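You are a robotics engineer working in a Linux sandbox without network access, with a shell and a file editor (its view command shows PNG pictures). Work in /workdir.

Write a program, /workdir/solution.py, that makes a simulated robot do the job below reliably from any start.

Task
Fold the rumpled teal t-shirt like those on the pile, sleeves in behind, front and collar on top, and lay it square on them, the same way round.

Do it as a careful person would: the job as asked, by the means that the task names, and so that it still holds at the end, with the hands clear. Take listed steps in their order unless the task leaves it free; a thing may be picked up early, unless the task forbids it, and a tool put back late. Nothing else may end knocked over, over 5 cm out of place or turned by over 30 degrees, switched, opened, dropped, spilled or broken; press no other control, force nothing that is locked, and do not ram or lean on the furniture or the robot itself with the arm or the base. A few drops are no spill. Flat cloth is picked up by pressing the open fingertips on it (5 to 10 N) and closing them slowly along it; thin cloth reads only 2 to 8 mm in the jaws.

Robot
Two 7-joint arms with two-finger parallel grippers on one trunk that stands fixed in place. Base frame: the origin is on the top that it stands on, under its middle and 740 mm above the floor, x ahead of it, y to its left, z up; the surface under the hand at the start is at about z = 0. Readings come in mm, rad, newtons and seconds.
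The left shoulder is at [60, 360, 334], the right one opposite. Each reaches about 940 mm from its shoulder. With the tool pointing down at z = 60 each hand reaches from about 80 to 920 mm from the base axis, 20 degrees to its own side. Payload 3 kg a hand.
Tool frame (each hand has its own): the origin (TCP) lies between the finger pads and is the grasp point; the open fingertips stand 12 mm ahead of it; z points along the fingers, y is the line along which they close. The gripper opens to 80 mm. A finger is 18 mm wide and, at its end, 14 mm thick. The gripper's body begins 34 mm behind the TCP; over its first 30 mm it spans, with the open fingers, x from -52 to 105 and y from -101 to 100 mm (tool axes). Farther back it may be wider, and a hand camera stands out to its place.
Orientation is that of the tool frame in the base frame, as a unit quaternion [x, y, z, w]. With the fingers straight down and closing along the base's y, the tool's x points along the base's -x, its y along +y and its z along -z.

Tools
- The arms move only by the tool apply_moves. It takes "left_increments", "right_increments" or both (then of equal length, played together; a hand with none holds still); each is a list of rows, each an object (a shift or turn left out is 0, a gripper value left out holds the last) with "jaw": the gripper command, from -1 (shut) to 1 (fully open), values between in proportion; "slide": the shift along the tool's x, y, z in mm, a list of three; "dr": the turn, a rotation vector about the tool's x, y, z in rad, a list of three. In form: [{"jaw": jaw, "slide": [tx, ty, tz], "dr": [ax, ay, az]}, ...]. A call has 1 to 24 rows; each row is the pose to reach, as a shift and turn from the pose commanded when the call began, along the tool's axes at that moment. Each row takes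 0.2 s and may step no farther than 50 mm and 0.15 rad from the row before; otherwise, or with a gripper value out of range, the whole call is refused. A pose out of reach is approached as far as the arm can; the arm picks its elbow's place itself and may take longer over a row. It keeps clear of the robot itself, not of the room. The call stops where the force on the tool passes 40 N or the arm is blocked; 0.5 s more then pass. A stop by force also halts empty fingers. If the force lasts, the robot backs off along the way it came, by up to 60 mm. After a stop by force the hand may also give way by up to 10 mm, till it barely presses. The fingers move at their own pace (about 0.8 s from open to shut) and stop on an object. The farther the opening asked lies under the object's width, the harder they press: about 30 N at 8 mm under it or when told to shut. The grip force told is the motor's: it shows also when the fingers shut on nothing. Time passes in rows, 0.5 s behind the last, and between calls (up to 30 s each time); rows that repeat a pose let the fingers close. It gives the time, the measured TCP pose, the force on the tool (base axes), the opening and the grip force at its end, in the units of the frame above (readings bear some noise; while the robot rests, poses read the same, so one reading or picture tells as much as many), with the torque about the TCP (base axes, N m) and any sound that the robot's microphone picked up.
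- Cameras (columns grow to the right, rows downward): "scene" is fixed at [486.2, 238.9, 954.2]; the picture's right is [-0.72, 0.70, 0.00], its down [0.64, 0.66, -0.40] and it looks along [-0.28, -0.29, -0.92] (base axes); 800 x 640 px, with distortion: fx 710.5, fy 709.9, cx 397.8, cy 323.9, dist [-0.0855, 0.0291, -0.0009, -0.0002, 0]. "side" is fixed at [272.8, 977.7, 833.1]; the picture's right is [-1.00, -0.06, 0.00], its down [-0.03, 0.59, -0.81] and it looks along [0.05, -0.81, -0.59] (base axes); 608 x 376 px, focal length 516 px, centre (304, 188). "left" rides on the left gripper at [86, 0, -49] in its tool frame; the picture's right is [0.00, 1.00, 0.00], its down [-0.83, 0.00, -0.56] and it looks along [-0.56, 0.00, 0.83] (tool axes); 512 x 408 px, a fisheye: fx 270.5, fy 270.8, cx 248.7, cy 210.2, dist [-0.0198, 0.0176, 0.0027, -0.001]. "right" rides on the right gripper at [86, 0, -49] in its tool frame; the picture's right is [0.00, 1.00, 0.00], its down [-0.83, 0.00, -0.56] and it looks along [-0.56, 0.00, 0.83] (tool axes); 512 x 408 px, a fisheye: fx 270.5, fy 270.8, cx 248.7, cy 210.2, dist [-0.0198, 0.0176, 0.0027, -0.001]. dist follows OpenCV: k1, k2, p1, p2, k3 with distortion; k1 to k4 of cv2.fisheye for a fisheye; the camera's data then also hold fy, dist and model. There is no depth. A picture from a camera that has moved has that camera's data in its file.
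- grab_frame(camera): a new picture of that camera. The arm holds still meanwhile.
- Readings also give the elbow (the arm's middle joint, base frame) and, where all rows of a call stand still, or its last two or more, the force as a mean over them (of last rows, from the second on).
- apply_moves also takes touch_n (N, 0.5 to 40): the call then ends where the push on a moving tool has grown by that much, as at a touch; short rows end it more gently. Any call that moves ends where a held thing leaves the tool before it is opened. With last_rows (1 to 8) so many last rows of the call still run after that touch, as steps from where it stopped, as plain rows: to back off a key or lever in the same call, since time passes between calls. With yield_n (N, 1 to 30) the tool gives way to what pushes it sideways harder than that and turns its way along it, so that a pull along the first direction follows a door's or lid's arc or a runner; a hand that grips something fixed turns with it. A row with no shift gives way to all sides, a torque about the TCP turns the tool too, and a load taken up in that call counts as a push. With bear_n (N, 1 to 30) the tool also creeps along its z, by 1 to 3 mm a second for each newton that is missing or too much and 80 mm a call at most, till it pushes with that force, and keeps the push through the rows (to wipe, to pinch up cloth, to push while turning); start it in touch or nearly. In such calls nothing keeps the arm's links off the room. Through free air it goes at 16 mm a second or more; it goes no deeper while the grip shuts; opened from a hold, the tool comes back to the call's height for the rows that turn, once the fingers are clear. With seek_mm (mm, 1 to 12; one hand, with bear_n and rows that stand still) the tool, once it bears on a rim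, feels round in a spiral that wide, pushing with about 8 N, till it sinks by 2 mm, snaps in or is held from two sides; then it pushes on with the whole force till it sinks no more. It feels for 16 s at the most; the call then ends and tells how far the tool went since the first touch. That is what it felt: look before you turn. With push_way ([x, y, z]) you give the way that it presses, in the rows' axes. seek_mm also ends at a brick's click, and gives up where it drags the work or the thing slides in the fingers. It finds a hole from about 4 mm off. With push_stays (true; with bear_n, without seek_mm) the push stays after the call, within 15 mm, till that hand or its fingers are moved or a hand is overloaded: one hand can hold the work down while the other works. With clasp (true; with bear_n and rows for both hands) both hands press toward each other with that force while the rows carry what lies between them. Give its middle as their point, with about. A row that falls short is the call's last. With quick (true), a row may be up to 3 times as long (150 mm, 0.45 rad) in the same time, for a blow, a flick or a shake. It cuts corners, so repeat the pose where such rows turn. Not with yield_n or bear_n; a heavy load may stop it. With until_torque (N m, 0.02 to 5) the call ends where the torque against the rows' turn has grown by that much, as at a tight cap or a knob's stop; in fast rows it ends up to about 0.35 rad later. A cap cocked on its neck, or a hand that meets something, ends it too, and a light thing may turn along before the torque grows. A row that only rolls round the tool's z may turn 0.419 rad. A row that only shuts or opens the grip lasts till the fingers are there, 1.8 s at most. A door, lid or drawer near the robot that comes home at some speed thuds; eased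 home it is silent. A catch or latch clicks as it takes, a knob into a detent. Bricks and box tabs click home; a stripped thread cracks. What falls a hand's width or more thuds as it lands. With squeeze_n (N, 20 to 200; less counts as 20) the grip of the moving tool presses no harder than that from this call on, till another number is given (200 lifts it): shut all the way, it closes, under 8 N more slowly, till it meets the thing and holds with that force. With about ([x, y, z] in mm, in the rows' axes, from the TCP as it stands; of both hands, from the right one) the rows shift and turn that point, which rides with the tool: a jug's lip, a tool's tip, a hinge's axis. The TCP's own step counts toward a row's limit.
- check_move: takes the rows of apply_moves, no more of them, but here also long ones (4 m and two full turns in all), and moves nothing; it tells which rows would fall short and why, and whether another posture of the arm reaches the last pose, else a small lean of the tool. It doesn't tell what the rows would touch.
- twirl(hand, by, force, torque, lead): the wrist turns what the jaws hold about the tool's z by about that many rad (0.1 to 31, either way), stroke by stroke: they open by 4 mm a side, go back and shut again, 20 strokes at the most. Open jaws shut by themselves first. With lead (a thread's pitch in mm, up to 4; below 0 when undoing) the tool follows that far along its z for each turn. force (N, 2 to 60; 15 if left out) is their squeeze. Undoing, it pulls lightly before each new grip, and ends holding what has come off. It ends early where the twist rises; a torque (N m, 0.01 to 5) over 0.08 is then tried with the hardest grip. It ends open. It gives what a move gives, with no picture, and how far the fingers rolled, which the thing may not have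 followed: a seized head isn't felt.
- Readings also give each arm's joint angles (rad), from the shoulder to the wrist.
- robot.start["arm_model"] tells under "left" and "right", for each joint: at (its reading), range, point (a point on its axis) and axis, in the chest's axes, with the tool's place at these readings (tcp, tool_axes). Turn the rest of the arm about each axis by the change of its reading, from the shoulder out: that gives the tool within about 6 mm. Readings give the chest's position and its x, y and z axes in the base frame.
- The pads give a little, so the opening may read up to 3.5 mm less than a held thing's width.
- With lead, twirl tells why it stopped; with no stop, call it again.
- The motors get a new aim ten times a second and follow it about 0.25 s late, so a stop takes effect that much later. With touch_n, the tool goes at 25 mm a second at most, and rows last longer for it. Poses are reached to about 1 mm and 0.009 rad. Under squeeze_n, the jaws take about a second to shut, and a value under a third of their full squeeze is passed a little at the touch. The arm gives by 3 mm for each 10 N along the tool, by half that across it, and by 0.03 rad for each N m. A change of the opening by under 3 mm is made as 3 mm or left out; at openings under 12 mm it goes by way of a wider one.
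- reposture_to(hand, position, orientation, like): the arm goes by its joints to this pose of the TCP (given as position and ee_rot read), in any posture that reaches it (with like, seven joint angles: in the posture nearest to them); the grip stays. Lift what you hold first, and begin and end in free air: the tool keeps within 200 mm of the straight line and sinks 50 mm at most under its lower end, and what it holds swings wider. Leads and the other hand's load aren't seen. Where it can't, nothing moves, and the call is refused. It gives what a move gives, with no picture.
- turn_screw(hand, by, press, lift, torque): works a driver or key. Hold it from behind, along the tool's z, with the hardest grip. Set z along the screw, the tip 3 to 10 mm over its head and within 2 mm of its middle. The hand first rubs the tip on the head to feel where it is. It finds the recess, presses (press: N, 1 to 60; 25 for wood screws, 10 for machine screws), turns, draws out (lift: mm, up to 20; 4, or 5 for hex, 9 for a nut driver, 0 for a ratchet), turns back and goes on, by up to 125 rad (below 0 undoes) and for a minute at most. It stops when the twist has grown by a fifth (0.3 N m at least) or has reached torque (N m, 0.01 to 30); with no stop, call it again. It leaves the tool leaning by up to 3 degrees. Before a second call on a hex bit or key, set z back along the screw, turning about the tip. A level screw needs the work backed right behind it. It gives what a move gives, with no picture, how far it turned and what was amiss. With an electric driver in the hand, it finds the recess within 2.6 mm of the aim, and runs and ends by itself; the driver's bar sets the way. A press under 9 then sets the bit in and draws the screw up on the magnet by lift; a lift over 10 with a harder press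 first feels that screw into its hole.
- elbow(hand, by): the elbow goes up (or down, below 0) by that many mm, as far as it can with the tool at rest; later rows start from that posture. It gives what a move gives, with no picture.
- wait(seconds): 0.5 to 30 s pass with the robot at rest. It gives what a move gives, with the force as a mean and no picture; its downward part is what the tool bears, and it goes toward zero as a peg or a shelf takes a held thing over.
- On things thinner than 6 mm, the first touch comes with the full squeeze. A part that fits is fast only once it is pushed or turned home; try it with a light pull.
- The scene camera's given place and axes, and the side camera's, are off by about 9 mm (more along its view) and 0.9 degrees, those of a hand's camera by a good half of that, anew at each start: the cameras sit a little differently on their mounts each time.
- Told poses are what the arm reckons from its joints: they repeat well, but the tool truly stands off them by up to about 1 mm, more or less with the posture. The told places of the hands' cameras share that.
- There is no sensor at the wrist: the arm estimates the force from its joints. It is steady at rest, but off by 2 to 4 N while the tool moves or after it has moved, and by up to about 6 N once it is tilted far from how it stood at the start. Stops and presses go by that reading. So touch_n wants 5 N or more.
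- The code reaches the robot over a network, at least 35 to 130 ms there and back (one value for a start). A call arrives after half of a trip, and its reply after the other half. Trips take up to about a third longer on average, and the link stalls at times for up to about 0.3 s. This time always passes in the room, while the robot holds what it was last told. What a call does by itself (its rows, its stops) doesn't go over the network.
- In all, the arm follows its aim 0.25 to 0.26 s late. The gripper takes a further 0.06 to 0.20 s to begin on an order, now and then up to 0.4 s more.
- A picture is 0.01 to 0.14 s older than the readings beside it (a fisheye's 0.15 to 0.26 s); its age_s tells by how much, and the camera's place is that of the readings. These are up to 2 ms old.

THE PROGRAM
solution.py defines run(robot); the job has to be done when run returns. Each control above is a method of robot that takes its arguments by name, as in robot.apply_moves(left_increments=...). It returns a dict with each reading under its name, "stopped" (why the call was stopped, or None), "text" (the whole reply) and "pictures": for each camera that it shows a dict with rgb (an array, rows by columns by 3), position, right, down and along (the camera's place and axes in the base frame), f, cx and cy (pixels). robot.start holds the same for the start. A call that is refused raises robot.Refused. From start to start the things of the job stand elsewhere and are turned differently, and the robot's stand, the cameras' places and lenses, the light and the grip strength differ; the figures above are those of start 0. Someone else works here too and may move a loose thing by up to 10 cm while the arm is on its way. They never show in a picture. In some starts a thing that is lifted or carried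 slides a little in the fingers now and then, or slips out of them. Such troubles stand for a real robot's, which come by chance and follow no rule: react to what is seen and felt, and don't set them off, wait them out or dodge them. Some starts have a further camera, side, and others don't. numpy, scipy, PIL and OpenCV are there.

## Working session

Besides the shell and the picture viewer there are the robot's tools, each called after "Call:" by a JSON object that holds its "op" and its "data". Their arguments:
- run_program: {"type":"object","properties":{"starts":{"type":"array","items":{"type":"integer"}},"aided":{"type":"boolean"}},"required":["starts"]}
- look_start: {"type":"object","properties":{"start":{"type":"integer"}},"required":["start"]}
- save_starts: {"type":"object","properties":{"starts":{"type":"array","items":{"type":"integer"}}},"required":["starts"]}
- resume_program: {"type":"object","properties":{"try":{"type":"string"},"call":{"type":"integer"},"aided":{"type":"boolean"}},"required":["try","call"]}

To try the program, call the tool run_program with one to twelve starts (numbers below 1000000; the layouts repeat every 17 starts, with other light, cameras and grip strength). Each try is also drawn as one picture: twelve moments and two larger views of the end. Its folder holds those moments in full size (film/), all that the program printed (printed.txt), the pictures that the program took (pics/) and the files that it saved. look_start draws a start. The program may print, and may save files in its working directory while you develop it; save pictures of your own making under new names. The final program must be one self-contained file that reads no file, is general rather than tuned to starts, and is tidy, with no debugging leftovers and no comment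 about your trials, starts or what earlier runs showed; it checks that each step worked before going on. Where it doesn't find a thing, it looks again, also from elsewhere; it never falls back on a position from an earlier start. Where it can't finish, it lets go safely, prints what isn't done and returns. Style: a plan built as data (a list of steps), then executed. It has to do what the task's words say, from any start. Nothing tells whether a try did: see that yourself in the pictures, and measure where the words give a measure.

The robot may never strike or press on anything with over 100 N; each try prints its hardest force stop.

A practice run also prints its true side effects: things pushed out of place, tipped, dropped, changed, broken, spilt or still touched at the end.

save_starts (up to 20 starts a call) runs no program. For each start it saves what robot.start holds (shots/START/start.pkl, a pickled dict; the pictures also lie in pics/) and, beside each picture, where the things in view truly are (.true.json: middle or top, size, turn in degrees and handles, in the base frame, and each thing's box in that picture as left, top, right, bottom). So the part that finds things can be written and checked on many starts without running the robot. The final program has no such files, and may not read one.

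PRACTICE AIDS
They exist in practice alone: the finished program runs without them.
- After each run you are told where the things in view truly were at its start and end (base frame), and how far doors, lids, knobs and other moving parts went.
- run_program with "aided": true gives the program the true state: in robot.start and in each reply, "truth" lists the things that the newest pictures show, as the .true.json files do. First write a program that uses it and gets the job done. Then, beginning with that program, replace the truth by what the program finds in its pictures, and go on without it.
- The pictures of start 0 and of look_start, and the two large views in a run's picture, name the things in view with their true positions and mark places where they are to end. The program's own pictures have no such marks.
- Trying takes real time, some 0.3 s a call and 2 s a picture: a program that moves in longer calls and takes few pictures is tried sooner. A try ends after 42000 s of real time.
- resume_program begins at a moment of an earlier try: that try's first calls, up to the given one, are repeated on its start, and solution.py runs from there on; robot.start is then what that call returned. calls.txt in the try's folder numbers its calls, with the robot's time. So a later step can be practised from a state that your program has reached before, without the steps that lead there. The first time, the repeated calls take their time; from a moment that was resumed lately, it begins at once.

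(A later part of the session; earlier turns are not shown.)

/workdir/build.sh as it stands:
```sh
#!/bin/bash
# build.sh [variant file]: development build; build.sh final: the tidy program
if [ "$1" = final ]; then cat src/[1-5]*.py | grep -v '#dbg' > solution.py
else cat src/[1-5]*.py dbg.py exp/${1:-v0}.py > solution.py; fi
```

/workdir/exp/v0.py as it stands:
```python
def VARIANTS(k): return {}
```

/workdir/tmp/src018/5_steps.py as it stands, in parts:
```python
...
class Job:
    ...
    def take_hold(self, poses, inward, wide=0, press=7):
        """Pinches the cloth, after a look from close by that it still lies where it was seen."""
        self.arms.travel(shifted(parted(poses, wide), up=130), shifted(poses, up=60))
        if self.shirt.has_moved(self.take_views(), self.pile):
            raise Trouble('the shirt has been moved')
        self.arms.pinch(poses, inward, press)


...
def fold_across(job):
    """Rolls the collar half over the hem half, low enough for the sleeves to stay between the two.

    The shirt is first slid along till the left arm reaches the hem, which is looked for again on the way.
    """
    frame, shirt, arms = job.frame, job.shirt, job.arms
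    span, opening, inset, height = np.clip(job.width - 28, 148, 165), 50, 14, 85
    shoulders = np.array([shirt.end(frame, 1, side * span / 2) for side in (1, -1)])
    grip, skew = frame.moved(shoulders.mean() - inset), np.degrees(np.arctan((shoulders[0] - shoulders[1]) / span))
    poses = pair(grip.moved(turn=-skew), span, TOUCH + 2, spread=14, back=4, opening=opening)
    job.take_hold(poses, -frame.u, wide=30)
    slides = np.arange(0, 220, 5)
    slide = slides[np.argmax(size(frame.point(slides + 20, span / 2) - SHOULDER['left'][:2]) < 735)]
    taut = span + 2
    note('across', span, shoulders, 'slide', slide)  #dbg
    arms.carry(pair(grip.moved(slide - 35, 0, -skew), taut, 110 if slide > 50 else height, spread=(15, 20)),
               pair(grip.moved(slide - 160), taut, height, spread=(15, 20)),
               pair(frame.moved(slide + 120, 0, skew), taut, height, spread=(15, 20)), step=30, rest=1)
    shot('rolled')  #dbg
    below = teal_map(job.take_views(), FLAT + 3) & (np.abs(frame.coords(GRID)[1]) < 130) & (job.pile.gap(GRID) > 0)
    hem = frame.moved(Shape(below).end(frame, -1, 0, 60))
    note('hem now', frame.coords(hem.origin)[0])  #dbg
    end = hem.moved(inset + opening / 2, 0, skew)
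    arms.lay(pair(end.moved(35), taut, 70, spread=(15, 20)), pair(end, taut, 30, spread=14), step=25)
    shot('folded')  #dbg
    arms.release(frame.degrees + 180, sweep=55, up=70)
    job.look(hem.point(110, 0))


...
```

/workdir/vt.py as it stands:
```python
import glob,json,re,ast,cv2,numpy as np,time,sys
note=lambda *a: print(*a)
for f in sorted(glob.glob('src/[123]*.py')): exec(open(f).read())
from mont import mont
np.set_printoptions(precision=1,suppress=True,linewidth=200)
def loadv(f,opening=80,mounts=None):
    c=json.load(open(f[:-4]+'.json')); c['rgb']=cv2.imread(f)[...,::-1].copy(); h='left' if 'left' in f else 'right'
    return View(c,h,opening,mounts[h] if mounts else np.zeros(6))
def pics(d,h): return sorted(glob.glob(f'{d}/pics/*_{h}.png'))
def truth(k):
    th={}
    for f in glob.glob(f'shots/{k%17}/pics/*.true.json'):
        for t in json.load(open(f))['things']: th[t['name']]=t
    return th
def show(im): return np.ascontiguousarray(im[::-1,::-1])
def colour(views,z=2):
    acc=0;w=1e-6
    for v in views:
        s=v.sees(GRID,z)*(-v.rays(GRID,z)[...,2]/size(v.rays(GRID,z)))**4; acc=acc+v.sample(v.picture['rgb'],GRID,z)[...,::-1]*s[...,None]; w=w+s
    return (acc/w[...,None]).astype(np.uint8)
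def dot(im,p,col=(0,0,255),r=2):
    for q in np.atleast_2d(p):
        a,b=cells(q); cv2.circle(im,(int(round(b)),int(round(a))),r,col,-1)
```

View /workdir/tmp/a.png

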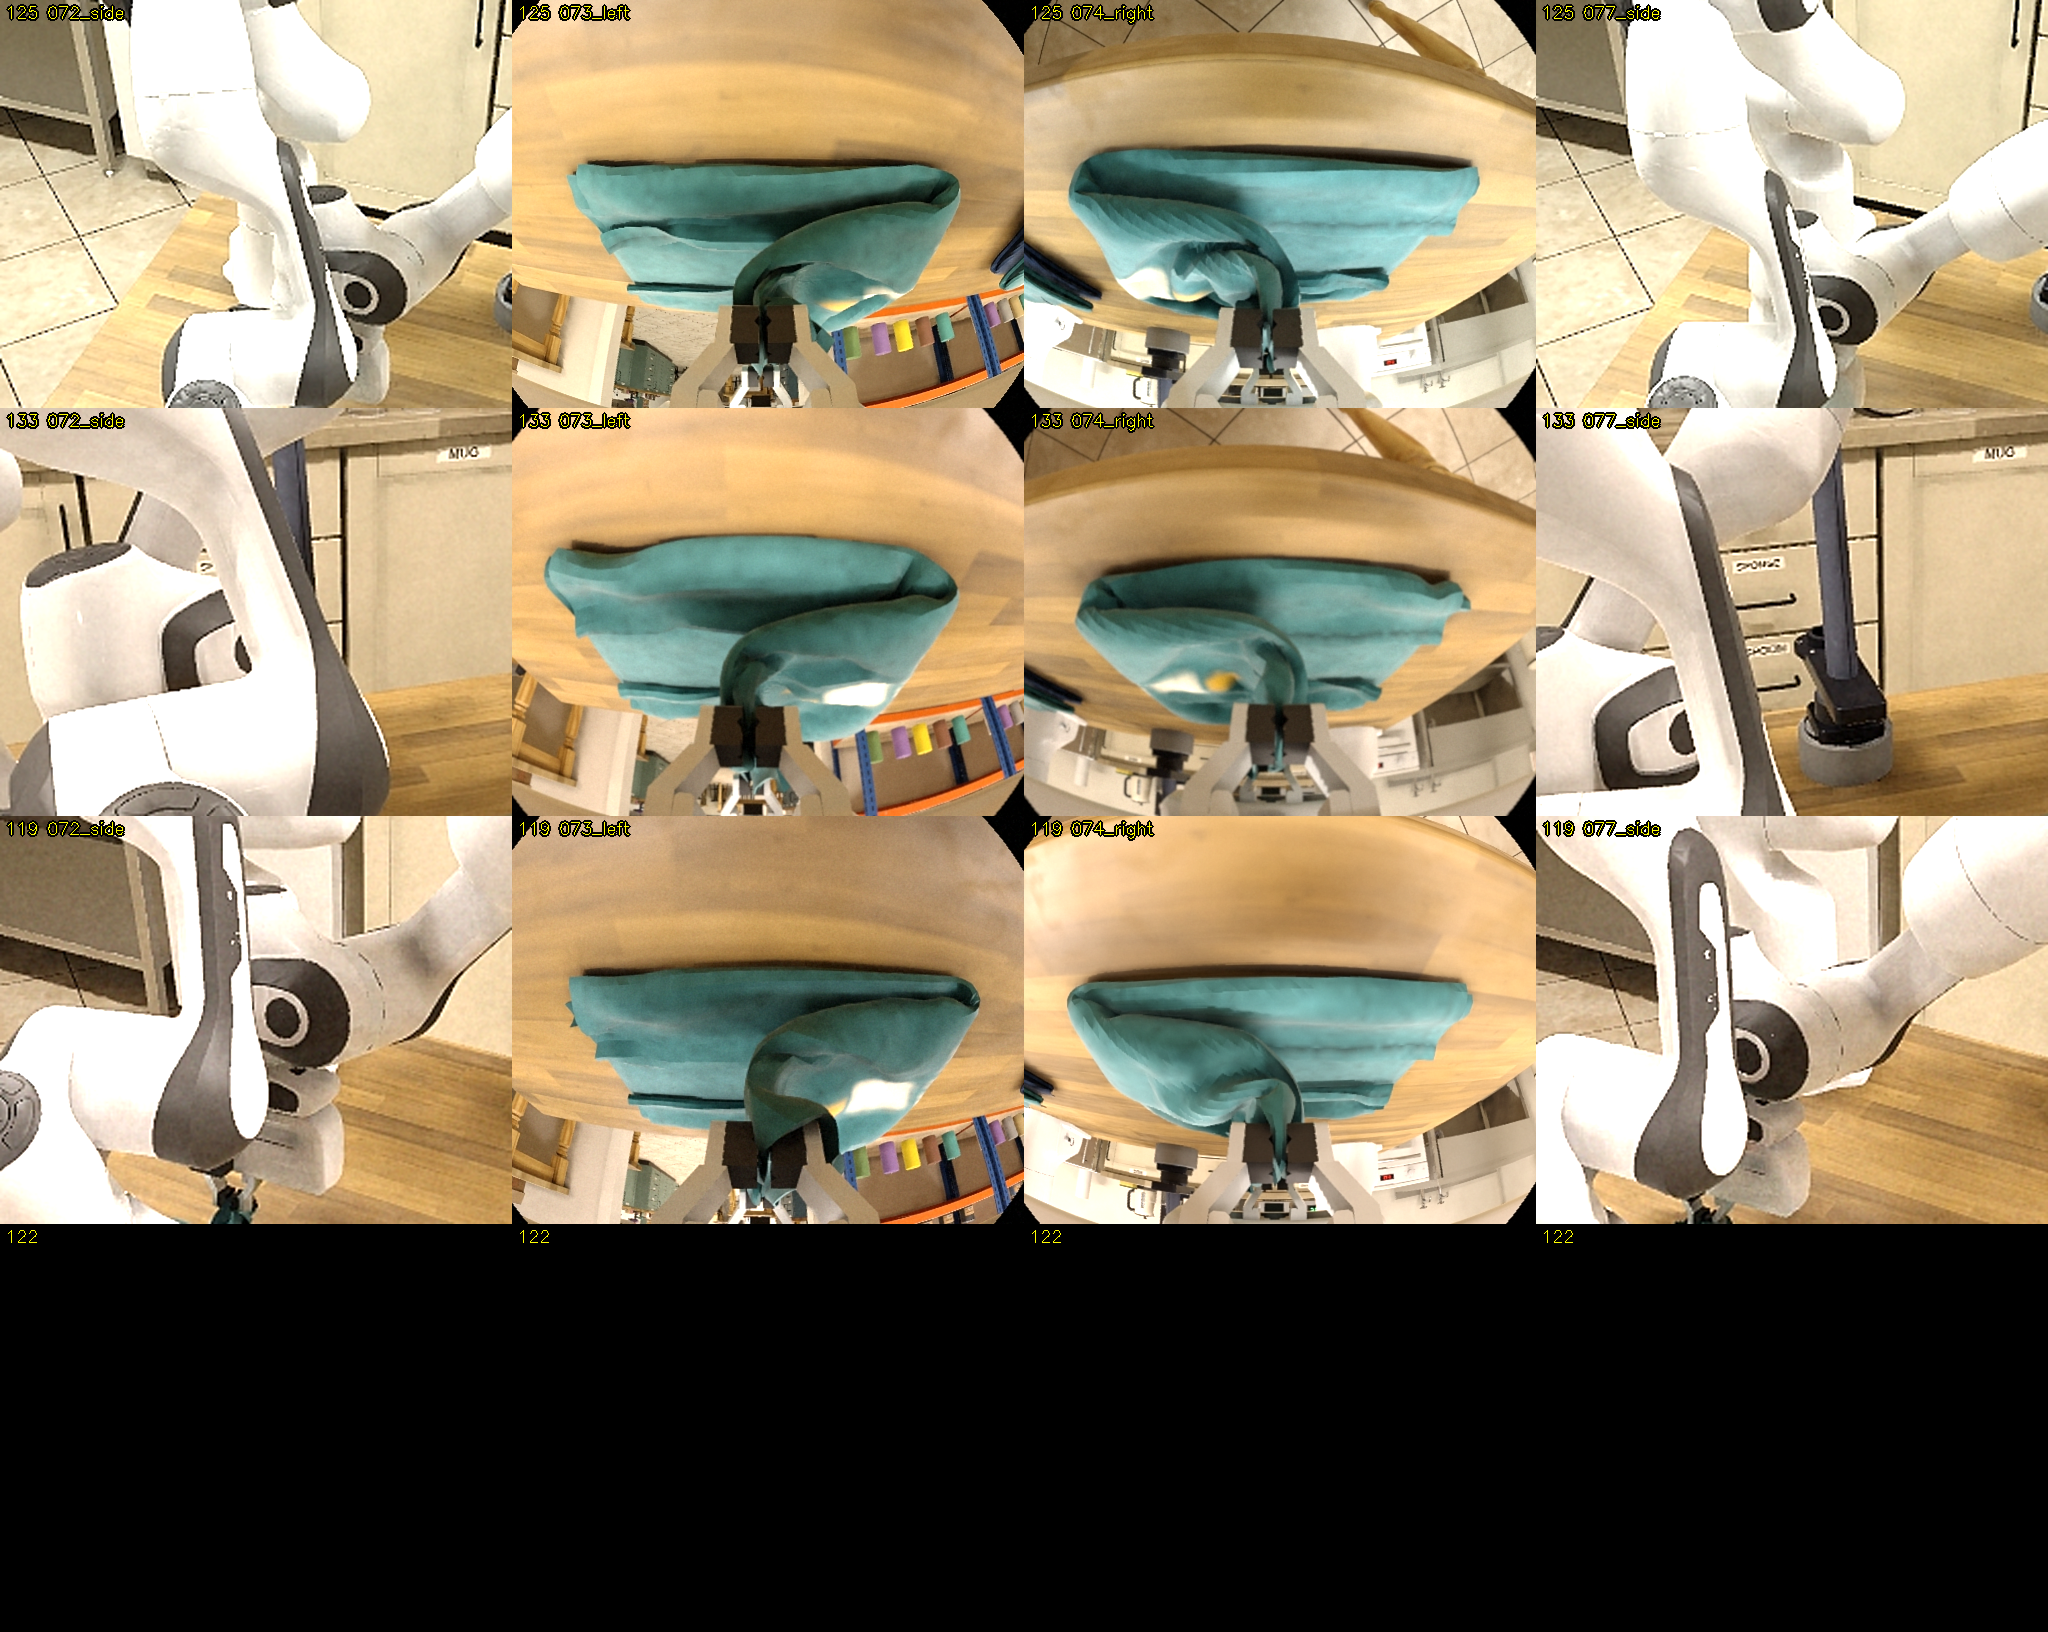

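```bash
cd /workdir && python - <<'E'
p='src/5_steps.py'; s=open(p).read()
s=s.replace("""165), 50, 14, 85
""","""165), 50, 14, 85
    opening, inset, back, press = GRIP  #dbg
""").replace("spread=14, back=4, opening=opening)\n    job.take_hold(poses, -frame.u, wide=30)","spread=14, back=back, opening=opening)\n    job.take_hold(poses, -frame.u, wide=30, press=press)")
open(p,'w').write(s)
E
cat > exp/v6.py <<'E'
def VARIANTS(k): return dict(GRIP=(58, 22, 6, 9) if k in (0, 3, 6, 8, 12, 15) else (50, 19, 7, 9))
E
echo "def VARIANTS(k): return dict(GRIP=(50, 14, 4, 7))" > exp/v0.py
./build.sh v6; ./mk_check.sh 6 14
```

```text
The shirt lies folded on the pile. [] arms []
6 t 98 stage 5 [] arms [('27', -15.0), ('28', -27.0), ('29', -28.0), ('30', -17.0)]
The shirt lies folded on the pile. [] arms []
14 t 97 stage 5 [] arms [('27', -21.0), ('28', -38.0), ('29', -40.0), ('30', -29.0)]
```

Call:
{"op": "run_program", "data": {"starts": [136,139,142,144,148,151,141,143,146,149,150,152], "aided": true}}

```text
start 136: the program ran to its end; ended at 119 s after 95 calls; force stops 0; side effects: none; picture: runs/019_start136/film.png
truly, at the start (base frame, mm): teal t-shirt middle [337.0, -287.0, 11.0], its own corners (two of the hem, then the upper outer ends) [[394.0, -145.0, 2.0], [542.0, -366.0, 2.0], [263.0, -436.0, 3.0], [280.0, -98.0, 1.0]], the middle of its top edge [219.0, -310.0, 3.0], 55% lying open; folded teal t-shirt middle [388.0, 212.0, 31.0], turned 118.0 degrees; folded blue t-shirt middle [382.0, 207.0, 10.0], turned 115.0 degrees
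truly, at the end (base frame, mm): teal t-shirt middle [395.0, 208.0, 54.0], its own corners (two of the hem, then the upper outer ends) [[308.0, 153.0, 51.0], [281.0, 206.0, 54.0], [422.0, 155.0, 56.0], [377.0, 200.0, 47.0]], the middle of its top edge [303.0, 157.0, 55.0], 27% lying open; folded teal t-shirt middle [388.0, 212.0, 31.0], turned 118.0 degrees; folded blue t-shirt middle [382.0, 207.0, 10.0], turned 115.0 degrees; wax bar middle [360.0, 470.0, 9.0], turned 82.0 degrees; candle tin middle [480.0, 480.0, 10.0], turned 100.0 degrees; green mailer left inner wall middle [455.0, 606.0, 2.0], turned to -0.0 degrees (shut 90.0, open 0.0)
truly, parts that move: green mailer left inner wall turns from 90 (shut) to 0 (open) degrees: -0 at the start, -0 to -0 on the way, -0 at the end; green mailer left wall top turns from 90 (shut) to 0 (open) degrees: -0 at the start, -0 to -0 on the way, -0 at the end; green mailer left outer wall turns from 90 (shut) to 0 (open) degrees: -0 at the start, -0 to -0 on the way, -0 at the end
The shirt lies folded on the pile.

start 139: the program ran to its end; ended at 117 s after 95 calls; force stops 0; side effects: none; picture: runs/019_start139/film.png
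truly, at the start (base frame, mm): teal t-shirt middle [341.0, -99.0, 11.0], its own corners (two of the hem, then the upper outer ends) [[453.0, 7.0, 2.0], [494.0, -257.0, 2.0], [212.0, -203.0, 3.0], [370.0, 97.0, 1.0]], the middle of its top edge [224.0, -70.0, 3.0], 55% lying open; folded teal t-shirt middle [322.0, 339.0, 31.0], turned 95.0 degrees; folded blue t-shirt middle [310.0, 331.0, 10.0], turned 93.0 degrees
truly, at the end (base frame, mm): teal t-shirt middle [313.0, 338.0, 56.0], its own corners (two of the hem, then the upper outer ends) [[230.0, 289.0, 54.0], [227.0, 350.0, 59.0], [287.0, 301.0, 61.0], [331.0, 305.0, 50.0]], the middle of its top edge [211.0, 330.0, 43.0], 26% lying open; folded teal t-shirt middle [322.0, 339.0, 31.0], turned 95.0 degrees; wax bar middle [360.0, 570.0, 9.0], turned 82.0 degrees; folded blue t-shirt middle [310.0, 331.0, 10.0], turned 93.0 degrees; candle tin middle [480.0, 580.0, 10.0], turned 100.0 degrees; green mailer left inner wall middle [455.0, 706.0, 2.0], turned to -0.0 degrees (shut 90.0, open 0.0); green mailer left wall top middle [455.0, 740.0, 2.0], turned to -0.0 degrees (shut 90.0, open 0.0)
truly, parts that move: green mailer left inner wall turns from 90 (shut) to 0 (open) degrees: -0 at the start, -0 to -0 on the way, -0 at the end; green mailer left lid wing turns from 90 (shut) to 0 (open) degrees: 0 at the start, 0 to 0 on the way, 0 at the end; green mailer left back ear turns from 90 (shut) to 0 (open) degrees: 0 at the start, 0 to 0 on the way, 0 at the end; green mailer left wall top turns from 90 (shut) to 0 (open) degrees: -0 at the start, -0 to -0 on the way, -0 at the end
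The shirt lies folded on the pile.

start 142: the program ran to its end; ended at 116 s after 95 calls; force stops 0; side effects: none; picture: runs/019_start142/film.png
truly, at the start (base frame, mm): teal t-shirt middle [316.0, -267.0, 11.0], its own corners (two of the hem, then the upper outer ends) [[363.0, -121.0, 2.0], [526.0, -332.0, 2.0], [254.0, -421.0, 3.0], [247.0, -82.0, 1.0]], the middle of its top edge [200.0, -298.0, 3.0], 55% lying open; folded teal t-shirt middle [337.0, 130.0, 31.0], turned 106.0 degrees; folded blue t-shirt middle [327.0, 118.0, 10.0], turned 103.0 degrees
truly, at the end (base frame, mm): teal t-shirt middle [338.0, 129.0, 55.0], its own corners (two of the hem, then the upper outer ends) [[251.0, 54.0, 49.0], [245.0, 132.0, 51.0], [326.0, 81.0, 54.0], [344.0, 134.0, 46.0]], the middle of its top edge [243.0, 107.0, 49.0], 26% lying open; folded teal t-shirt middle [337.0, 130.0, 31.0], turned 106.0 degrees; folded blue t-shirt middle [327.0, 118.0, 10.0], turned 103.0 degrees; wax bar middle [310.0, 420.0, 9.0], turned 82.0 degrees; candle tin middle [430.0, 430.0, 10.0], turned 100.0 degrees; green mailer left inner wall middle [405.0, 556.0, 2.0], turned to -0.0 degrees (shut 90.0, open 0.0)
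truly, parts that move: green mailer left inner wall turns from 90 (shut) to 0 (open) degrees: -0 at the start, -0 to -0 on the way, -0 at the end; green mailer left wall top turns from 90 (shut) to 0 (open) degrees: -0 at the start, -0 to -0 on the way, -0 at the end; green mailer left outer wall turns from 90 (shut) to 0 (open) degrees: -0 at the start, -0 to -0 on the way, -0 at the end; green mailer left front ear turns from 90 (shut) to 0 (open) degrees: -0 at the start, -0 to -0 on the way, -0 at the end; green mailer left back ear turns from 90 (shut) to 0 (open) degrees: 0 at the start, 0 to 0 on the way, 0 at the end
The shirt lies folded on the pile.

start 144: the program ran to its end; ended at 114 s after 95 calls; force stops 0; side effects: none; picture: runs/019_start144/film.png
truly, at the start (base frame, mm): teal t-shirt middle [337.0, -299.0, 11.0], its own corners (two of the hem, then the upper outer ends) [[370.0, -149.0, 2.0], [552.0, -344.0, 2.0], [288.0, -458.0, 3.0], [251.0, -121.0, 1.0]], the middle of its top edge [224.0, -341.0, 3.0], 55% lying open; folded teal t-shirt middle [342.0, 222.0, 31.0], turned 61.0 degrees
truly, at the end (base frame, mm): teal t-shirt middle [337.0, 218.0, 55.0], its own corners (two of the hem, then the upper outer ends) [[231.0, 233.0, 55.0], [269.0, 288.0, 48.0], [282.0, 203.0, 59.0], [330.0, 199.0, 46.0]], the middle of its top edge [266.0, 290.0, 48.0], 27% lying open; folded teal t-shirt middle [342.0, 222.0, 31.0], turned 61.0 degrees; folded blue t-shirt middle [333.0, 218.0, 10.0], turned 58.0 degrees; candle tin middle [480.0, 480.0, 10.0], turned 100.0 degrees; wax bar middle [360.0, 470.0, 9.0], turned 82.0 degrees; green mailer left inner wall middle [455.0, 606.0, 2.0], turned to -0.0 degrees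 (shut 90.0, open 0.0)
truly, parts that move: green mailer left inner wall turns from 90 (shut) to 0 (open) degrees: -0 at the start, -0 to -0 on the way, -0 at the end; green mailer left wall top turns from 90 (shut) to 0 (open) degrees: -0 at the start, -0 to -0 on the way, -0 at the end; green mailer left outer wall turns from 90 (shut) to 0 (open) degrees: -0 at the start, -0 to -0 on the way, -0 at the end; green mailer left back ear turns from 90 (shut) to 0 (open) degrees: 0 at the start, 0 to 0 on the way, 0 at the end; green mailer left lid wing turns from 90 (shut) to 0 (open) degrees: 0 at the start, 0 to 0 on the way, 0 at the end; green mailer left front ear turns from 90 (shut) to 0 (open) degrees: -0 at the start, -0 to -0 on the way, -0 at the end
The shirt lies folded on the pile.

start 148: the program ran to its end; ended at 119 s after 95 calls; force stops 0; side effects: none; picture: runs/019_start148/film.png
truly, at the start (base frame, mm): teal t-shirt middle [309.0, -135.0, 11.0], its own corners (two of the hem, then the upper outer ends) [[406.0, -16.0, 2.0], [481.0, -272.0, 2.0], [194.0, -256.0, 3.0], [311.0, 62.0, 1.0]], the middle of its top edge [189.0, -122.0, 3.0], 54% lying open; folded teal t-shirt middle [307.0, 198.0, 31.0], turned 67.0 degrees; folded blue t-shirt middle [298.0, 194.0, 10.0], turned 65.0 degrees
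truly, at the end (base frame, mm): teal t-shirt middle [310.0, 190.0, 55.0], its own corners (two of the hem, then the upper outer ends) [[205.0, 193.0, 59.0], [236.0, 270.0, 58.0], [272.0, 153.0, 56.0], [306.0, 184.0, 46.0]], the middle of its top edge [222.0, 242.0, 54.0], 27% lying open; folded teal t-shirt middle [307.0, 198.0, 31.0], turned 67.0 degrees; folded blue t-shirt middle [298.0, 194.0, 10.0], turned 65.0 degrees; candle tin middle [430.0, 530.0, 10.0], turned 100.0 degrees; wax bar middle [310.0, 520.0, 9.0], turned 82.0 degrees
truly, parts that move: green mailer left inner wall turns from 90 (shut) to 0 (open) degrees: -0 at the start, -0 to -0 on the way, -0 at the end
The shirt lies folded on the pile.

start 151: the program ran to its end; ended at 116 s after 95 calls; force stops 0; side effects: none; picture: runs/019_start151/film.png
truly, at the start (base frame, mm): teal t-shirt middle [386.0, -312.0, 11.0], its own corners (two of the hem, then the upper outer ends) [[442.0, -169.0, 2.0], [592.0, -390.0, 2.0], [314.0, -462.0, 3.0], [328.0, -123.0, 1.0]], the middle of its top edge [268.0, -336.0, 3.0], 55% lying open; folded teal t-shirt middle [388.0, 137.0, 31.0], turned 81.0 degrees; folded blue t-shirt middle [378.0, 140.0, 10.0], turned 79.0 degrees
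truly, at the end (base frame, mm): teal t-shirt middle [390.0, 130.0, 54.0], its own corners (two of the hem, then the upper outer ends) [[287.0, 108.0, 53.0], [297.0, 169.0, 54.0], [358.0, 74.0, 57.0], [380.0, 181.0, 51.0]], the middle of its top edge [292.0, 159.0, 48.0], 26% lying open; folded teal t-shirt middle [388.0, 137.0, 31.0], turned 81.0 degrees; folded blue t-shirt middle [378.0, 140.0, 10.0], turned 79.0 degrees; wax bar middle [360.0, 470.0, 9.0], turned 82.0 degrees; candle tin middle [480.0, 480.0, 10.0], turned 100.0 degrees
truly, parts that move: green mailer left inner wall turns from 90 (shut) to 0 (open) degrees: -0 at the start, -0 to -0 on the way, -0 at the end; green mailer left wall top turns from 90 (shut) to 0 (open) degrees: -0 at the start, -0 to -0 on the way, -0 at the end; green mailer left outer wall turns from 90 (shut) to 0 (open) degrees: -0 at the start, -0 to -0 on the way, -0 at the end
The shirt lies folded on the pile.

start 141: the program ran to its end; ended at 116 s after 98 calls; force stops 0; side effects: none; picture: runs/019_start141/film.png
truly, at the start (base frame, mm): teal t-shirt middle [357.0, -290.0, 11.0], its own corners (two of the hem, then the upper outer ends) [[366.0, -136.0, 2.0], [577.0, -299.0, 2.0], [336.0, -454.0, 3.0], [244.0, -128.0, 1.0]], the middle of its top edge [253.0, -349.0, 3.0], 55% lying open; folded teal t-shirt middle [402.0, 224.0, 31.0], turned 113.0 degrees; folded blue t-shirt middle [395.0, 217.0, 10.0], turned 111.0 degrees
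truly, at the end (base frame, mm): teal t-shirt middle [405.0, 225.0, 55.0], its own corners (two of the hem, then the upper outer ends) [[333.0, 144.0, 50.0], [301.0, 209.0, 52.0], [418.0, 171.0, 59.0], [396.0, 235.0, 48.0]], the middle of its top edge [313.0, 193.0, 50.0], 26% lying open; folded teal t-shirt middle [402.0, 224.0, 31.0], turned 113.0 degrees; folded blue t-shirt middle [395.0, 217.0, 10.0], turned 111.0 degrees; wax bar middle [360.0, 470.0, 9.0], turned 82.0 degrees; candle tin middle [480.0, 480.0, 10.0], turned 100.0 degrees; green mailer left inner wall middle [455.0, 606.0, 2.0], turned to -0.0 degrees (shut 90.0, open 0.0); green mailer left wall top middle [455.0, 640.0, 2.0], turned to -0.0 degrees (shut 90.0, open 0.0)
truly, parts that move: green mailer left inner wall turns from 90 (shut) to 0 (open) degrees: -0 at the start, -0 to -0 on the way, -0 at the end; green mailer left wall top turns from 90 (shut) to 0 (open) degrees: -0 at the start, -0 to -0 on the way, -0 at the end; green mailer left outer wall turns from 90 (shut) to 0 (open) degrees: -0 at the start, -0 to -0 on the way, -0 at the end; green mailer left back ear turns from 90 (shut) to 0 (open) degrees: 0 at the start, 0 to 0 on the way, 0 at the end; green mailer left lid wing turns from 90 (shut) to 0 (open) degrees: 0 at the start, 0 to 0 on the way, 0 at the end
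The shirt lies folded on the pile.

start 143: the program ran to its end; ended at 122 s after 95 calls; force stops 0; side effects: none; picture: runs/019_start143/film.png
truly, at the start (base frame, mm): teal t-shirt middle [296.0, -102.0, 11.0], its own corners (two of the hem, then the upper outer ends) [[340.0, 45.0, 2.0], [508.0, -163.0, 2.0], [237.0, -258.0, 3.0], [223.0, 81.0, 1.0]], the middle of its top edge [181.0, -136.0, 3.0], 55% lying open; folded teal t-shirt middle [280.0, 350.0, 31.0], turned 95.0 degrees; folded blue t-shirt middle [268.0, 342.0, 10.0], turned 93.0 degrees; candle tin middle [430.0, 580.0, 10.0], turned 100.0 degrees
truly, at the end (base frame, mm): teal t-shirt middle [285.0, 346.0, 55.0], its own corners (two of the hem, then the upper outer ends) [[186.0, 302.0, 52.0], [172.0, 386.0, 50.0], [264.0, 299.0, 60.0], [313.0, 372.0, 48.0]], the middle of its top edge [186.0, 333.0, 57.0], 27% lying open; folded teal t-shirt middle [280.0, 350.0, 31.0], turned 95.0 degrees; candle tin middle [430.0, 580.0, 10.0], turned 100.0 degrees; wax bar middle [310.0, 570.0, 9.0], turned 82.0 degrees; folded blue t-shirt middle [268.0, 342.0, 10.0], turned 93.0 degrees; green mailer left inner wall middle [405.0, 706.0, 2.0], turned to -0.0 degrees (shut 90.0, open 0.0); green mailer left wall top middle [405.0, 740.0, 2.0], turned to -0.0 degrees (shut 90.0, open 0.0); green mailer left outer wall middle [405.0, 775.0, 2.0], turned to -0.0 degrees (shut 90.0, open 0.0); green mailer left back ear middle [329.0, 790.0, 2.0], turned to 0.0 degrees (shut 90.0, open 0.0)
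truly, parts that move: green mailer left inner wall turns from 90 (shut) to 0 (open) degrees: -0 at the start, -0 to -0 on the way, -0 at the end; green mailer left wall top turns from 90 (shut) to 0 (open) degrees: -0 at the start, -0 to -0 on the way, -0 at the end; green mailer left outer wall turns from 90 (shut) to 0 (open) degrees: -0 at the start, -0 to -0 on the way, -0 at the end; green mailer left lid wing turns from 90 (shut) to 0 (open) degrees: 0 at the start, 0 to 0 on the way, 0 at the end; green mailer left back ear turns from 90 (shut) to 0 (open) degrees: 0 at the start, 0 to 0 on the way, 0 at the end
The shirt lies folded on the pile.

start 146: the program ran to its end; ended at 111 s after 95 calls; force stops 0; side effects: none; picture: runs/019_start146/film.png
truly, at the start (base frame, mm): teal t-shirt middle [316.0, -314.0, 11.0], its own corners (two of the hem, then the upper outer ends) [[374.0, -172.0, 2.0], [521.0, -394.0, 2.0], [242.0, -462.0, 3.0], [261.0, -124.0, 1.0]], the middle of its top edge [198.0, -336.0, 3.0], 55% lying open; folded teal t-shirt middle [305.0, 182.0, 31.0], turned 63.0 degrees; folded blue t-shirt middle [296.0, 178.0, 10.0], turned 61.0 degrees
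truly, at the end (base frame, mm): teal t-shirt middle [312.0, 180.0, 55.0], its own corners (two of the hem, then the upper outer ends) [[194.0, 183.0, 53.0], [236.0, 239.0, 60.0], [285.0, 142.0, 55.0], [317.0, 172.0, 46.0]], the middle of its top edge [228.0, 231.0, 58.0], 26% lying open; folded teal t-shirt middle [305.0, 182.0, 31.0], turned 63.0 degrees; folded blue t-shirt middle [296.0, 178.0, 10.0], turned 61.0 degrees; wax bar middle [360.0, 470.0, 9.0], turned 82.0 degrees; candle tin middle [480.0, 480.0, 10.0], turned 100.0 degrees
truly, parts that move: green mailer left inner wall turns from 90 (shut) to 0 (open) degrees: -0 at the start, -0 to -0 on the way, -0 at the end; green mailer left wall top turns from 90 (shut) to 0 (open) degrees: -0 at the start, -0 to -0 on the way, -0 at the end; green mailer left outer wall turns from 90 (shut) to 0 (open) degrees: -0 at the start, -0 to -0 on the way, -0 at the end; green mailer left lid wing turns from 90 (shut) to 0 (open) degrees: 0 at the start, 0 to 0 on the way, 0 at the end; green mailer left back ear turns from 90 (shut) to 0 (open) degrees: 0 at the start, 0 to 0 on the way, 0 at the end
The shirt lies folded on the pile.

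start 149: the program ran to its end; ended at 117 s after 95 calls; force stops 0; side effects: none; picture: runs/019_start149/film.png
truly, at the start (base frame, mm): teal t-shirt middle [341.0, -336.0, 11.0], its own corners (two of the hem, then the upper outer ends) [[409.0, -198.0, 2.0], [539.0, -431.0, 2.0], [256.0, -478.0, 3.0], [300.0, -142.0, 1.0]], the middle of its top edge [221.0, -349.0, 3.0], 55% lying open; folded teal t-shirt middle [297.0, 157.0, 31.0], turned 116.0 degrees; folded blue t-shirt middle [290.0, 152.0, 10.0], turned 113.0 degrees
truly, at the end (base frame, mm): teal t-shirt middle [304.0, 156.0, 53.0], its own corners (two of the hem, then the upper outer ends) [[213.0, 72.0, 49.0], [188.0, 147.0, 47.0], [319.0, 100.0, 55.0], [299.0, 168.0, 46.0]], the middle of its top edge [218.0, 123.0, 52.0], 28% lying open; folded teal t-shirt middle [297.0, 157.0, 31.0], turned 116.0 degrees; wax bar middle [360.0, 370.0, 9.0], turned 82.0 degrees; folded blue t-shirt middle [290.0, 152.0, 10.0], turned 113.0 degrees; candle tin middle [480.0, 380.0, 10.0], turned 100.0 degrees; green mailer left inner wall middle [455.0, 506.0, 2.0], turned to -0.0 degrees (shut 90.0, open 0.0); green mailer left wall top middle [455.0, 540.0, 2.0], turned to -0.0 degrees (shut 90.0, open 0.0); green mailer left back ear middle [379.0, 590.0, 2.0], turned to 0.0 degrees (shut 90.0, open 0.0); green mailer left lid wing middle [301.0, 595.0, 2.0], turned to 0.0 degrees (shut 90.0, open 0.0); green mailer left outer wall middle [455.0, 575.0, 2.0], turned to -0.0 degrees (shut 90.0, open 0.0)
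truly, parts that move: green mailer left inner wall turns from 90 (shut) to 0 (open) degrees: -0 at the start, -0 to -0 on the way, -0 at the end; green mailer left wall top turns from 90 (shut) to 0 (open) degrees: -0 at the start, -0 to -0 on the way, -0 at the end; green mailer left outer wall turns from 90 (shut) to 0 (open) degrees: -0 at the start, -0 to -0 on the way, -0 at the end; green mailer left back ear turns from 90 (shut) to 0 (open) degrees: 0 at the start, 0 to 0 on the way, 0 at the end; green mailer left front ear turns from 90 (shut) to 0 (open) degrees: -0 at the start, -0 to -0 on the way, -0 at the end; green mailer left lid wing turns from 90 (shut) to 0 (open) degrees: 0 at the start, 0 to 0 on the way, 0 at the end
The shirt lies folded on the pile.

start 150: the program ran to its end; ended at 116 s after 95 calls; force stops 0; side effects: none; picture: runs/019_start150/film.png
truly, at the start (base frame, mm): teal t-shirt middle [297.0, -153.0, 11.0], its own corners (two of the hem, then the upper outer ends) [[351.0, -9.0, 2.0], [503.0, -228.0, 2.0], [226.0, -303.0, 3.0], [237.0, 36.0, 1.0]], the middle of its top edge [179.0, -178.0, 3.0], 55% lying open; folded teal t-shirt middle [272.0, 221.0, 31.0], turned 116.0 degrees
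truly, at the end (base frame, mm): teal t-shirt middle [272.0, 226.0, 55.0], its own corners (two of the hem, then the upper outer ends) [[205.0, 132.0, 54.0], [170.0, 210.0, 57.0], [274.0, 171.0, 55.0], [267.0, 250.0, 47.0]], the middle of its top edge [180.0, 187.0, 51.0], 27% lying open; folded teal t-shirt middle [272.0, 221.0, 31.0], turned 116.0 degrees; wax bar middle [310.0, 520.0, 9.0], turned 82.0 degrees; folded blue t-shirt middle [265.0, 215.0, 10.0], turned 113.0 degrees; candle tin middle [430.0, 530.0, 10.0], turned 100.0 degrees; green mailer left inner wall middle [405.0, 656.0, 2.0], turned to -0.0 degrees (shut 90.0, open 0.0)
truly, parts that move: green mailer left inner wall turns from 90 (shut) to 0 (open) degrees: -0 at the start, -0 to -0 on the way, -0 at the end
The shirt lies folded on the pile.

start 152: the program ran to its end; ended at 112 s after 95 calls; force stops 0; side effects: none; picture: runs/019_start152/film.png
truly, at the start (base frame, mm): teal t-shirt middle [370.0, -323.0, 11.0], its own corners (two of the hem, then the upper outer ends) [[412.0, -175.0, 2.0], [582.0, -380.0, 2.0], [313.0, -479.0, 3.0], [294.0, -140.0, 1.0]], the middle of its top edge [255.0, -358.0, 3.0], 55% lying open; folded teal t-shirt middle [416.0, 243.0, 31.0], turned 116.0 degrees; folded blue t-shirt middle [409.0, 238.0, 10.0], turned 113.0 degrees
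truly, at the end (base frame, mm): teal t-shirt middle [415.0, 245.0, 55.0], its own corners (two of the hem, then the upper outer ends) [[352.0, 164.0, 54.0], [315.0, 230.0, 55.0], [418.0, 188.0, 63.0], [390.0, 264.0, 54.0]], the middle of its top edge [322.0, 231.0, 63.0], 26% lying open; folded teal t-shirt middle [416.0, 243.0, 31.0], turned 116.0 degrees; wax bar middle [360.0, 470.0, 9.0], turned 82.0 degrees; folded blue t-shirt middle [409.0, 238.0, 10.0], turned 113.0 degrees; candle tin middle [480.0, 480.0, 10.0], turned 100.0 degrees; green mailer left inner wall middle [455.0, 606.0, 2.0], turned to -0.0 degrees (shut 90.0, open 0.0); green mailer left wall top middle [455.0, 640.0, 2.0], turned to -0.0 degrees (shut 90.0, open 0.0)
truly, parts that move: green mailer left inner wall turns from 90 (shut) to 0 (open) degrees: -0 at the start, -0 to -0 on the way, -0 at the end; green mailer left wall top turns from 90 (shut) to 0 (open) degrees: -0 at the start, -0 to -0 on the way, -0 at the end; green mailer left outer wall turns from 90 (shut) to 0 (open) degrees: -0 at the start, -0 to -0 on the way, -0 at the end; green mailer left front ear turns from 90 (shut) to 0 (open) degrees: -0 at the start, -0 to -0 on the way, -0 at the end; green mailer left back ear turns from 90 (shut) to 0 (open) degrees: 0 at the start, 0 to 0 on the way, 0 at the end; green mailer left lid wing turns from 90 (shut) to 0 (open) degrees: 0 at the start, 0 to 0 on the way, 0 at the end
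The shirt lies folded on the pile.
```

```bash
cd /workdir; for d in runs/019_start*; do echo -n "${d#runs/} "; head -1 $d/log.txt | cut -d: -f2 | tr '\n' ' '; grep -B1 "^across" $d/log.txt | grep -o " o[0-9.]*" | tr '\n' ' '; grep "\] rolled\|\] folded" $d/log.txt | sed 's/| q.*//' | grep -o " o[0-9.]*" | tr '\n' ' '; grep "^packet" $d/log.txt | cut -d']' -f2 | cut -c1-38|tr '\n' ' '; grep -B1 "^stack" $d/log.txt | grep -o " o[0-9.]*" | tr '\n' ' '; grep VERDICT $d/log.txt | cut -c9-95; done; grep NOTE runs/019_start141/log.txt; for s in strip packet end; do python st.py 019 $s; cp tmp/a.png tmp/s_$s.png; done
```

```text
019_start136  (58, 22, 6, 9)}  o4.9  o4.0  o4.8  o3.6  o4.9  o3.6  90.641 length 207.063 width 179.057 p  o6.2  o9.1 centre [4, -7] turn -5.0 box [185. 189.] top 75.0 neck [-101, -9] 55.0 own [[-98, -15],
019_start139  (58, 22, 6, 9)}  o5.1  o4.6  o5.0  o4.0  o5.1  o4.0  96.545 length 196.959 width 185.171 p  o10.9  o8.4 centre [-9, 0] turn 5.0 box [195. 186.] top 84.0 neck [-111, 1] 43.0 own [[-96, -42], [
019_start141  (50, 19, 7, 9)}  o4.0  o3.6  o4.0  o3.6  o4.0  o3.6  90.257 length 200.79 width 183.703 pr  o12.4  o8.0 centre [3, 0] turn 3.3 box [187. 183.] top 83.0 neck [-94, 6] 50.0 own [[-95, -47], [-9
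019_start142  (58, 22, 6, 9)}  o6.5  o3.6  o6.0  o3.6  o6.5  o3.6  95.244 length 203.58 width 188.168 pr  o7.7  o8.2 centre [1, -1] turn -6.5 box [188. 200.] top 82.0 neck [-97, 4] 49.0 own [[-104, -49], 
019_start143  (50, 19, 7, 9)}  o3.8  o3.5  o3.8  o3.2  o3.8  o3.2  91.682 length 206.817 width 194.873 p  o9.6  o8.4 centre [5, -4] turn 0.5 box [197. 186.] top 84.0 neck [-95, -9] 57.0 own [[-98, -40], [
019_start144  (58, 22, 6, 9)}  o4.8  o5.5  o4.6  o5.0  o4.8  o5.0  92.496 length 202.333 width 188.636 p  o9.4  o7.2 centre [-2, -6] turn -10.4 box [194. 193.] top 79.0 neck [-99, 23] 48.0 own [[-102, -44
019_start146  (50, 19, 7, 9)}  o4.6  o4.0  o4.5  o3.5  o4.6  o3.5  96.162 length 202.418 width 189.445 p  o8.3  o9.1 centre [7, 1] turn 1.6 box [196. 178.] top 87.0 neck [-91, 9] 58.0 own [[-99, -50], [-8
019_start148  (58, 22, 6, 9)}  o4.6  o4.2  o4.5  o4.0  o4.5  o4.0  88.633 length 205.601 width 191.672 p  o7.6  o7.3 centre [6, -6] turn -1.3 box [182. 189.] top 90.0 neck [-95, 7] 54.0 own [[-92, -44], [
019_start149  (50, 19, 7, 9)}  o3.8  o2.9  o3.6  o2.6  o3.8  o2.9  92.408 length 212.223 width 187.409 p  o7.0  o8.9 centre [6, -4] turn -4.8 box [188. 205.] top 82.0 neck [-86, 4] 52.0 own [[-113, -40], 
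019_start150  (50, 19, 7, 9)}  o4.3  o4.3  o4.3  o4.0  o4.3  o4.0  93.814 length 202.24 width 188.12 pri  o8.4  o8.7 centre [2, 4] turn 0.8 box [186. 190.] top 84.0 neck [-98, 10] 51.0 own [[-99, -51], [-
019_start151  (58, 22, 6, 9)}  o4.5  o3.9  o4.5  o3.8  o4.5  o3.9  91.025 length 205.19 width 183.492 pr  o8.2  o8.1 centre [3, -7] turn 0.5 box [203. 162.] top 76.0 neck [-98, 7] 48.0 own [[-95, -44], [-
019_start152  (50, 19, 7, 9)}  o3.6  o4.2  o3.6  o3.9  o3.6  o3.9  94.907 length 203.609 width 189.227 p  o8.7  o7.5 centre [0, 2] turn -0.1 box [197. 181.] top 108.0 neck [-90, 30] 63.0 own [[-92, -43], 
```

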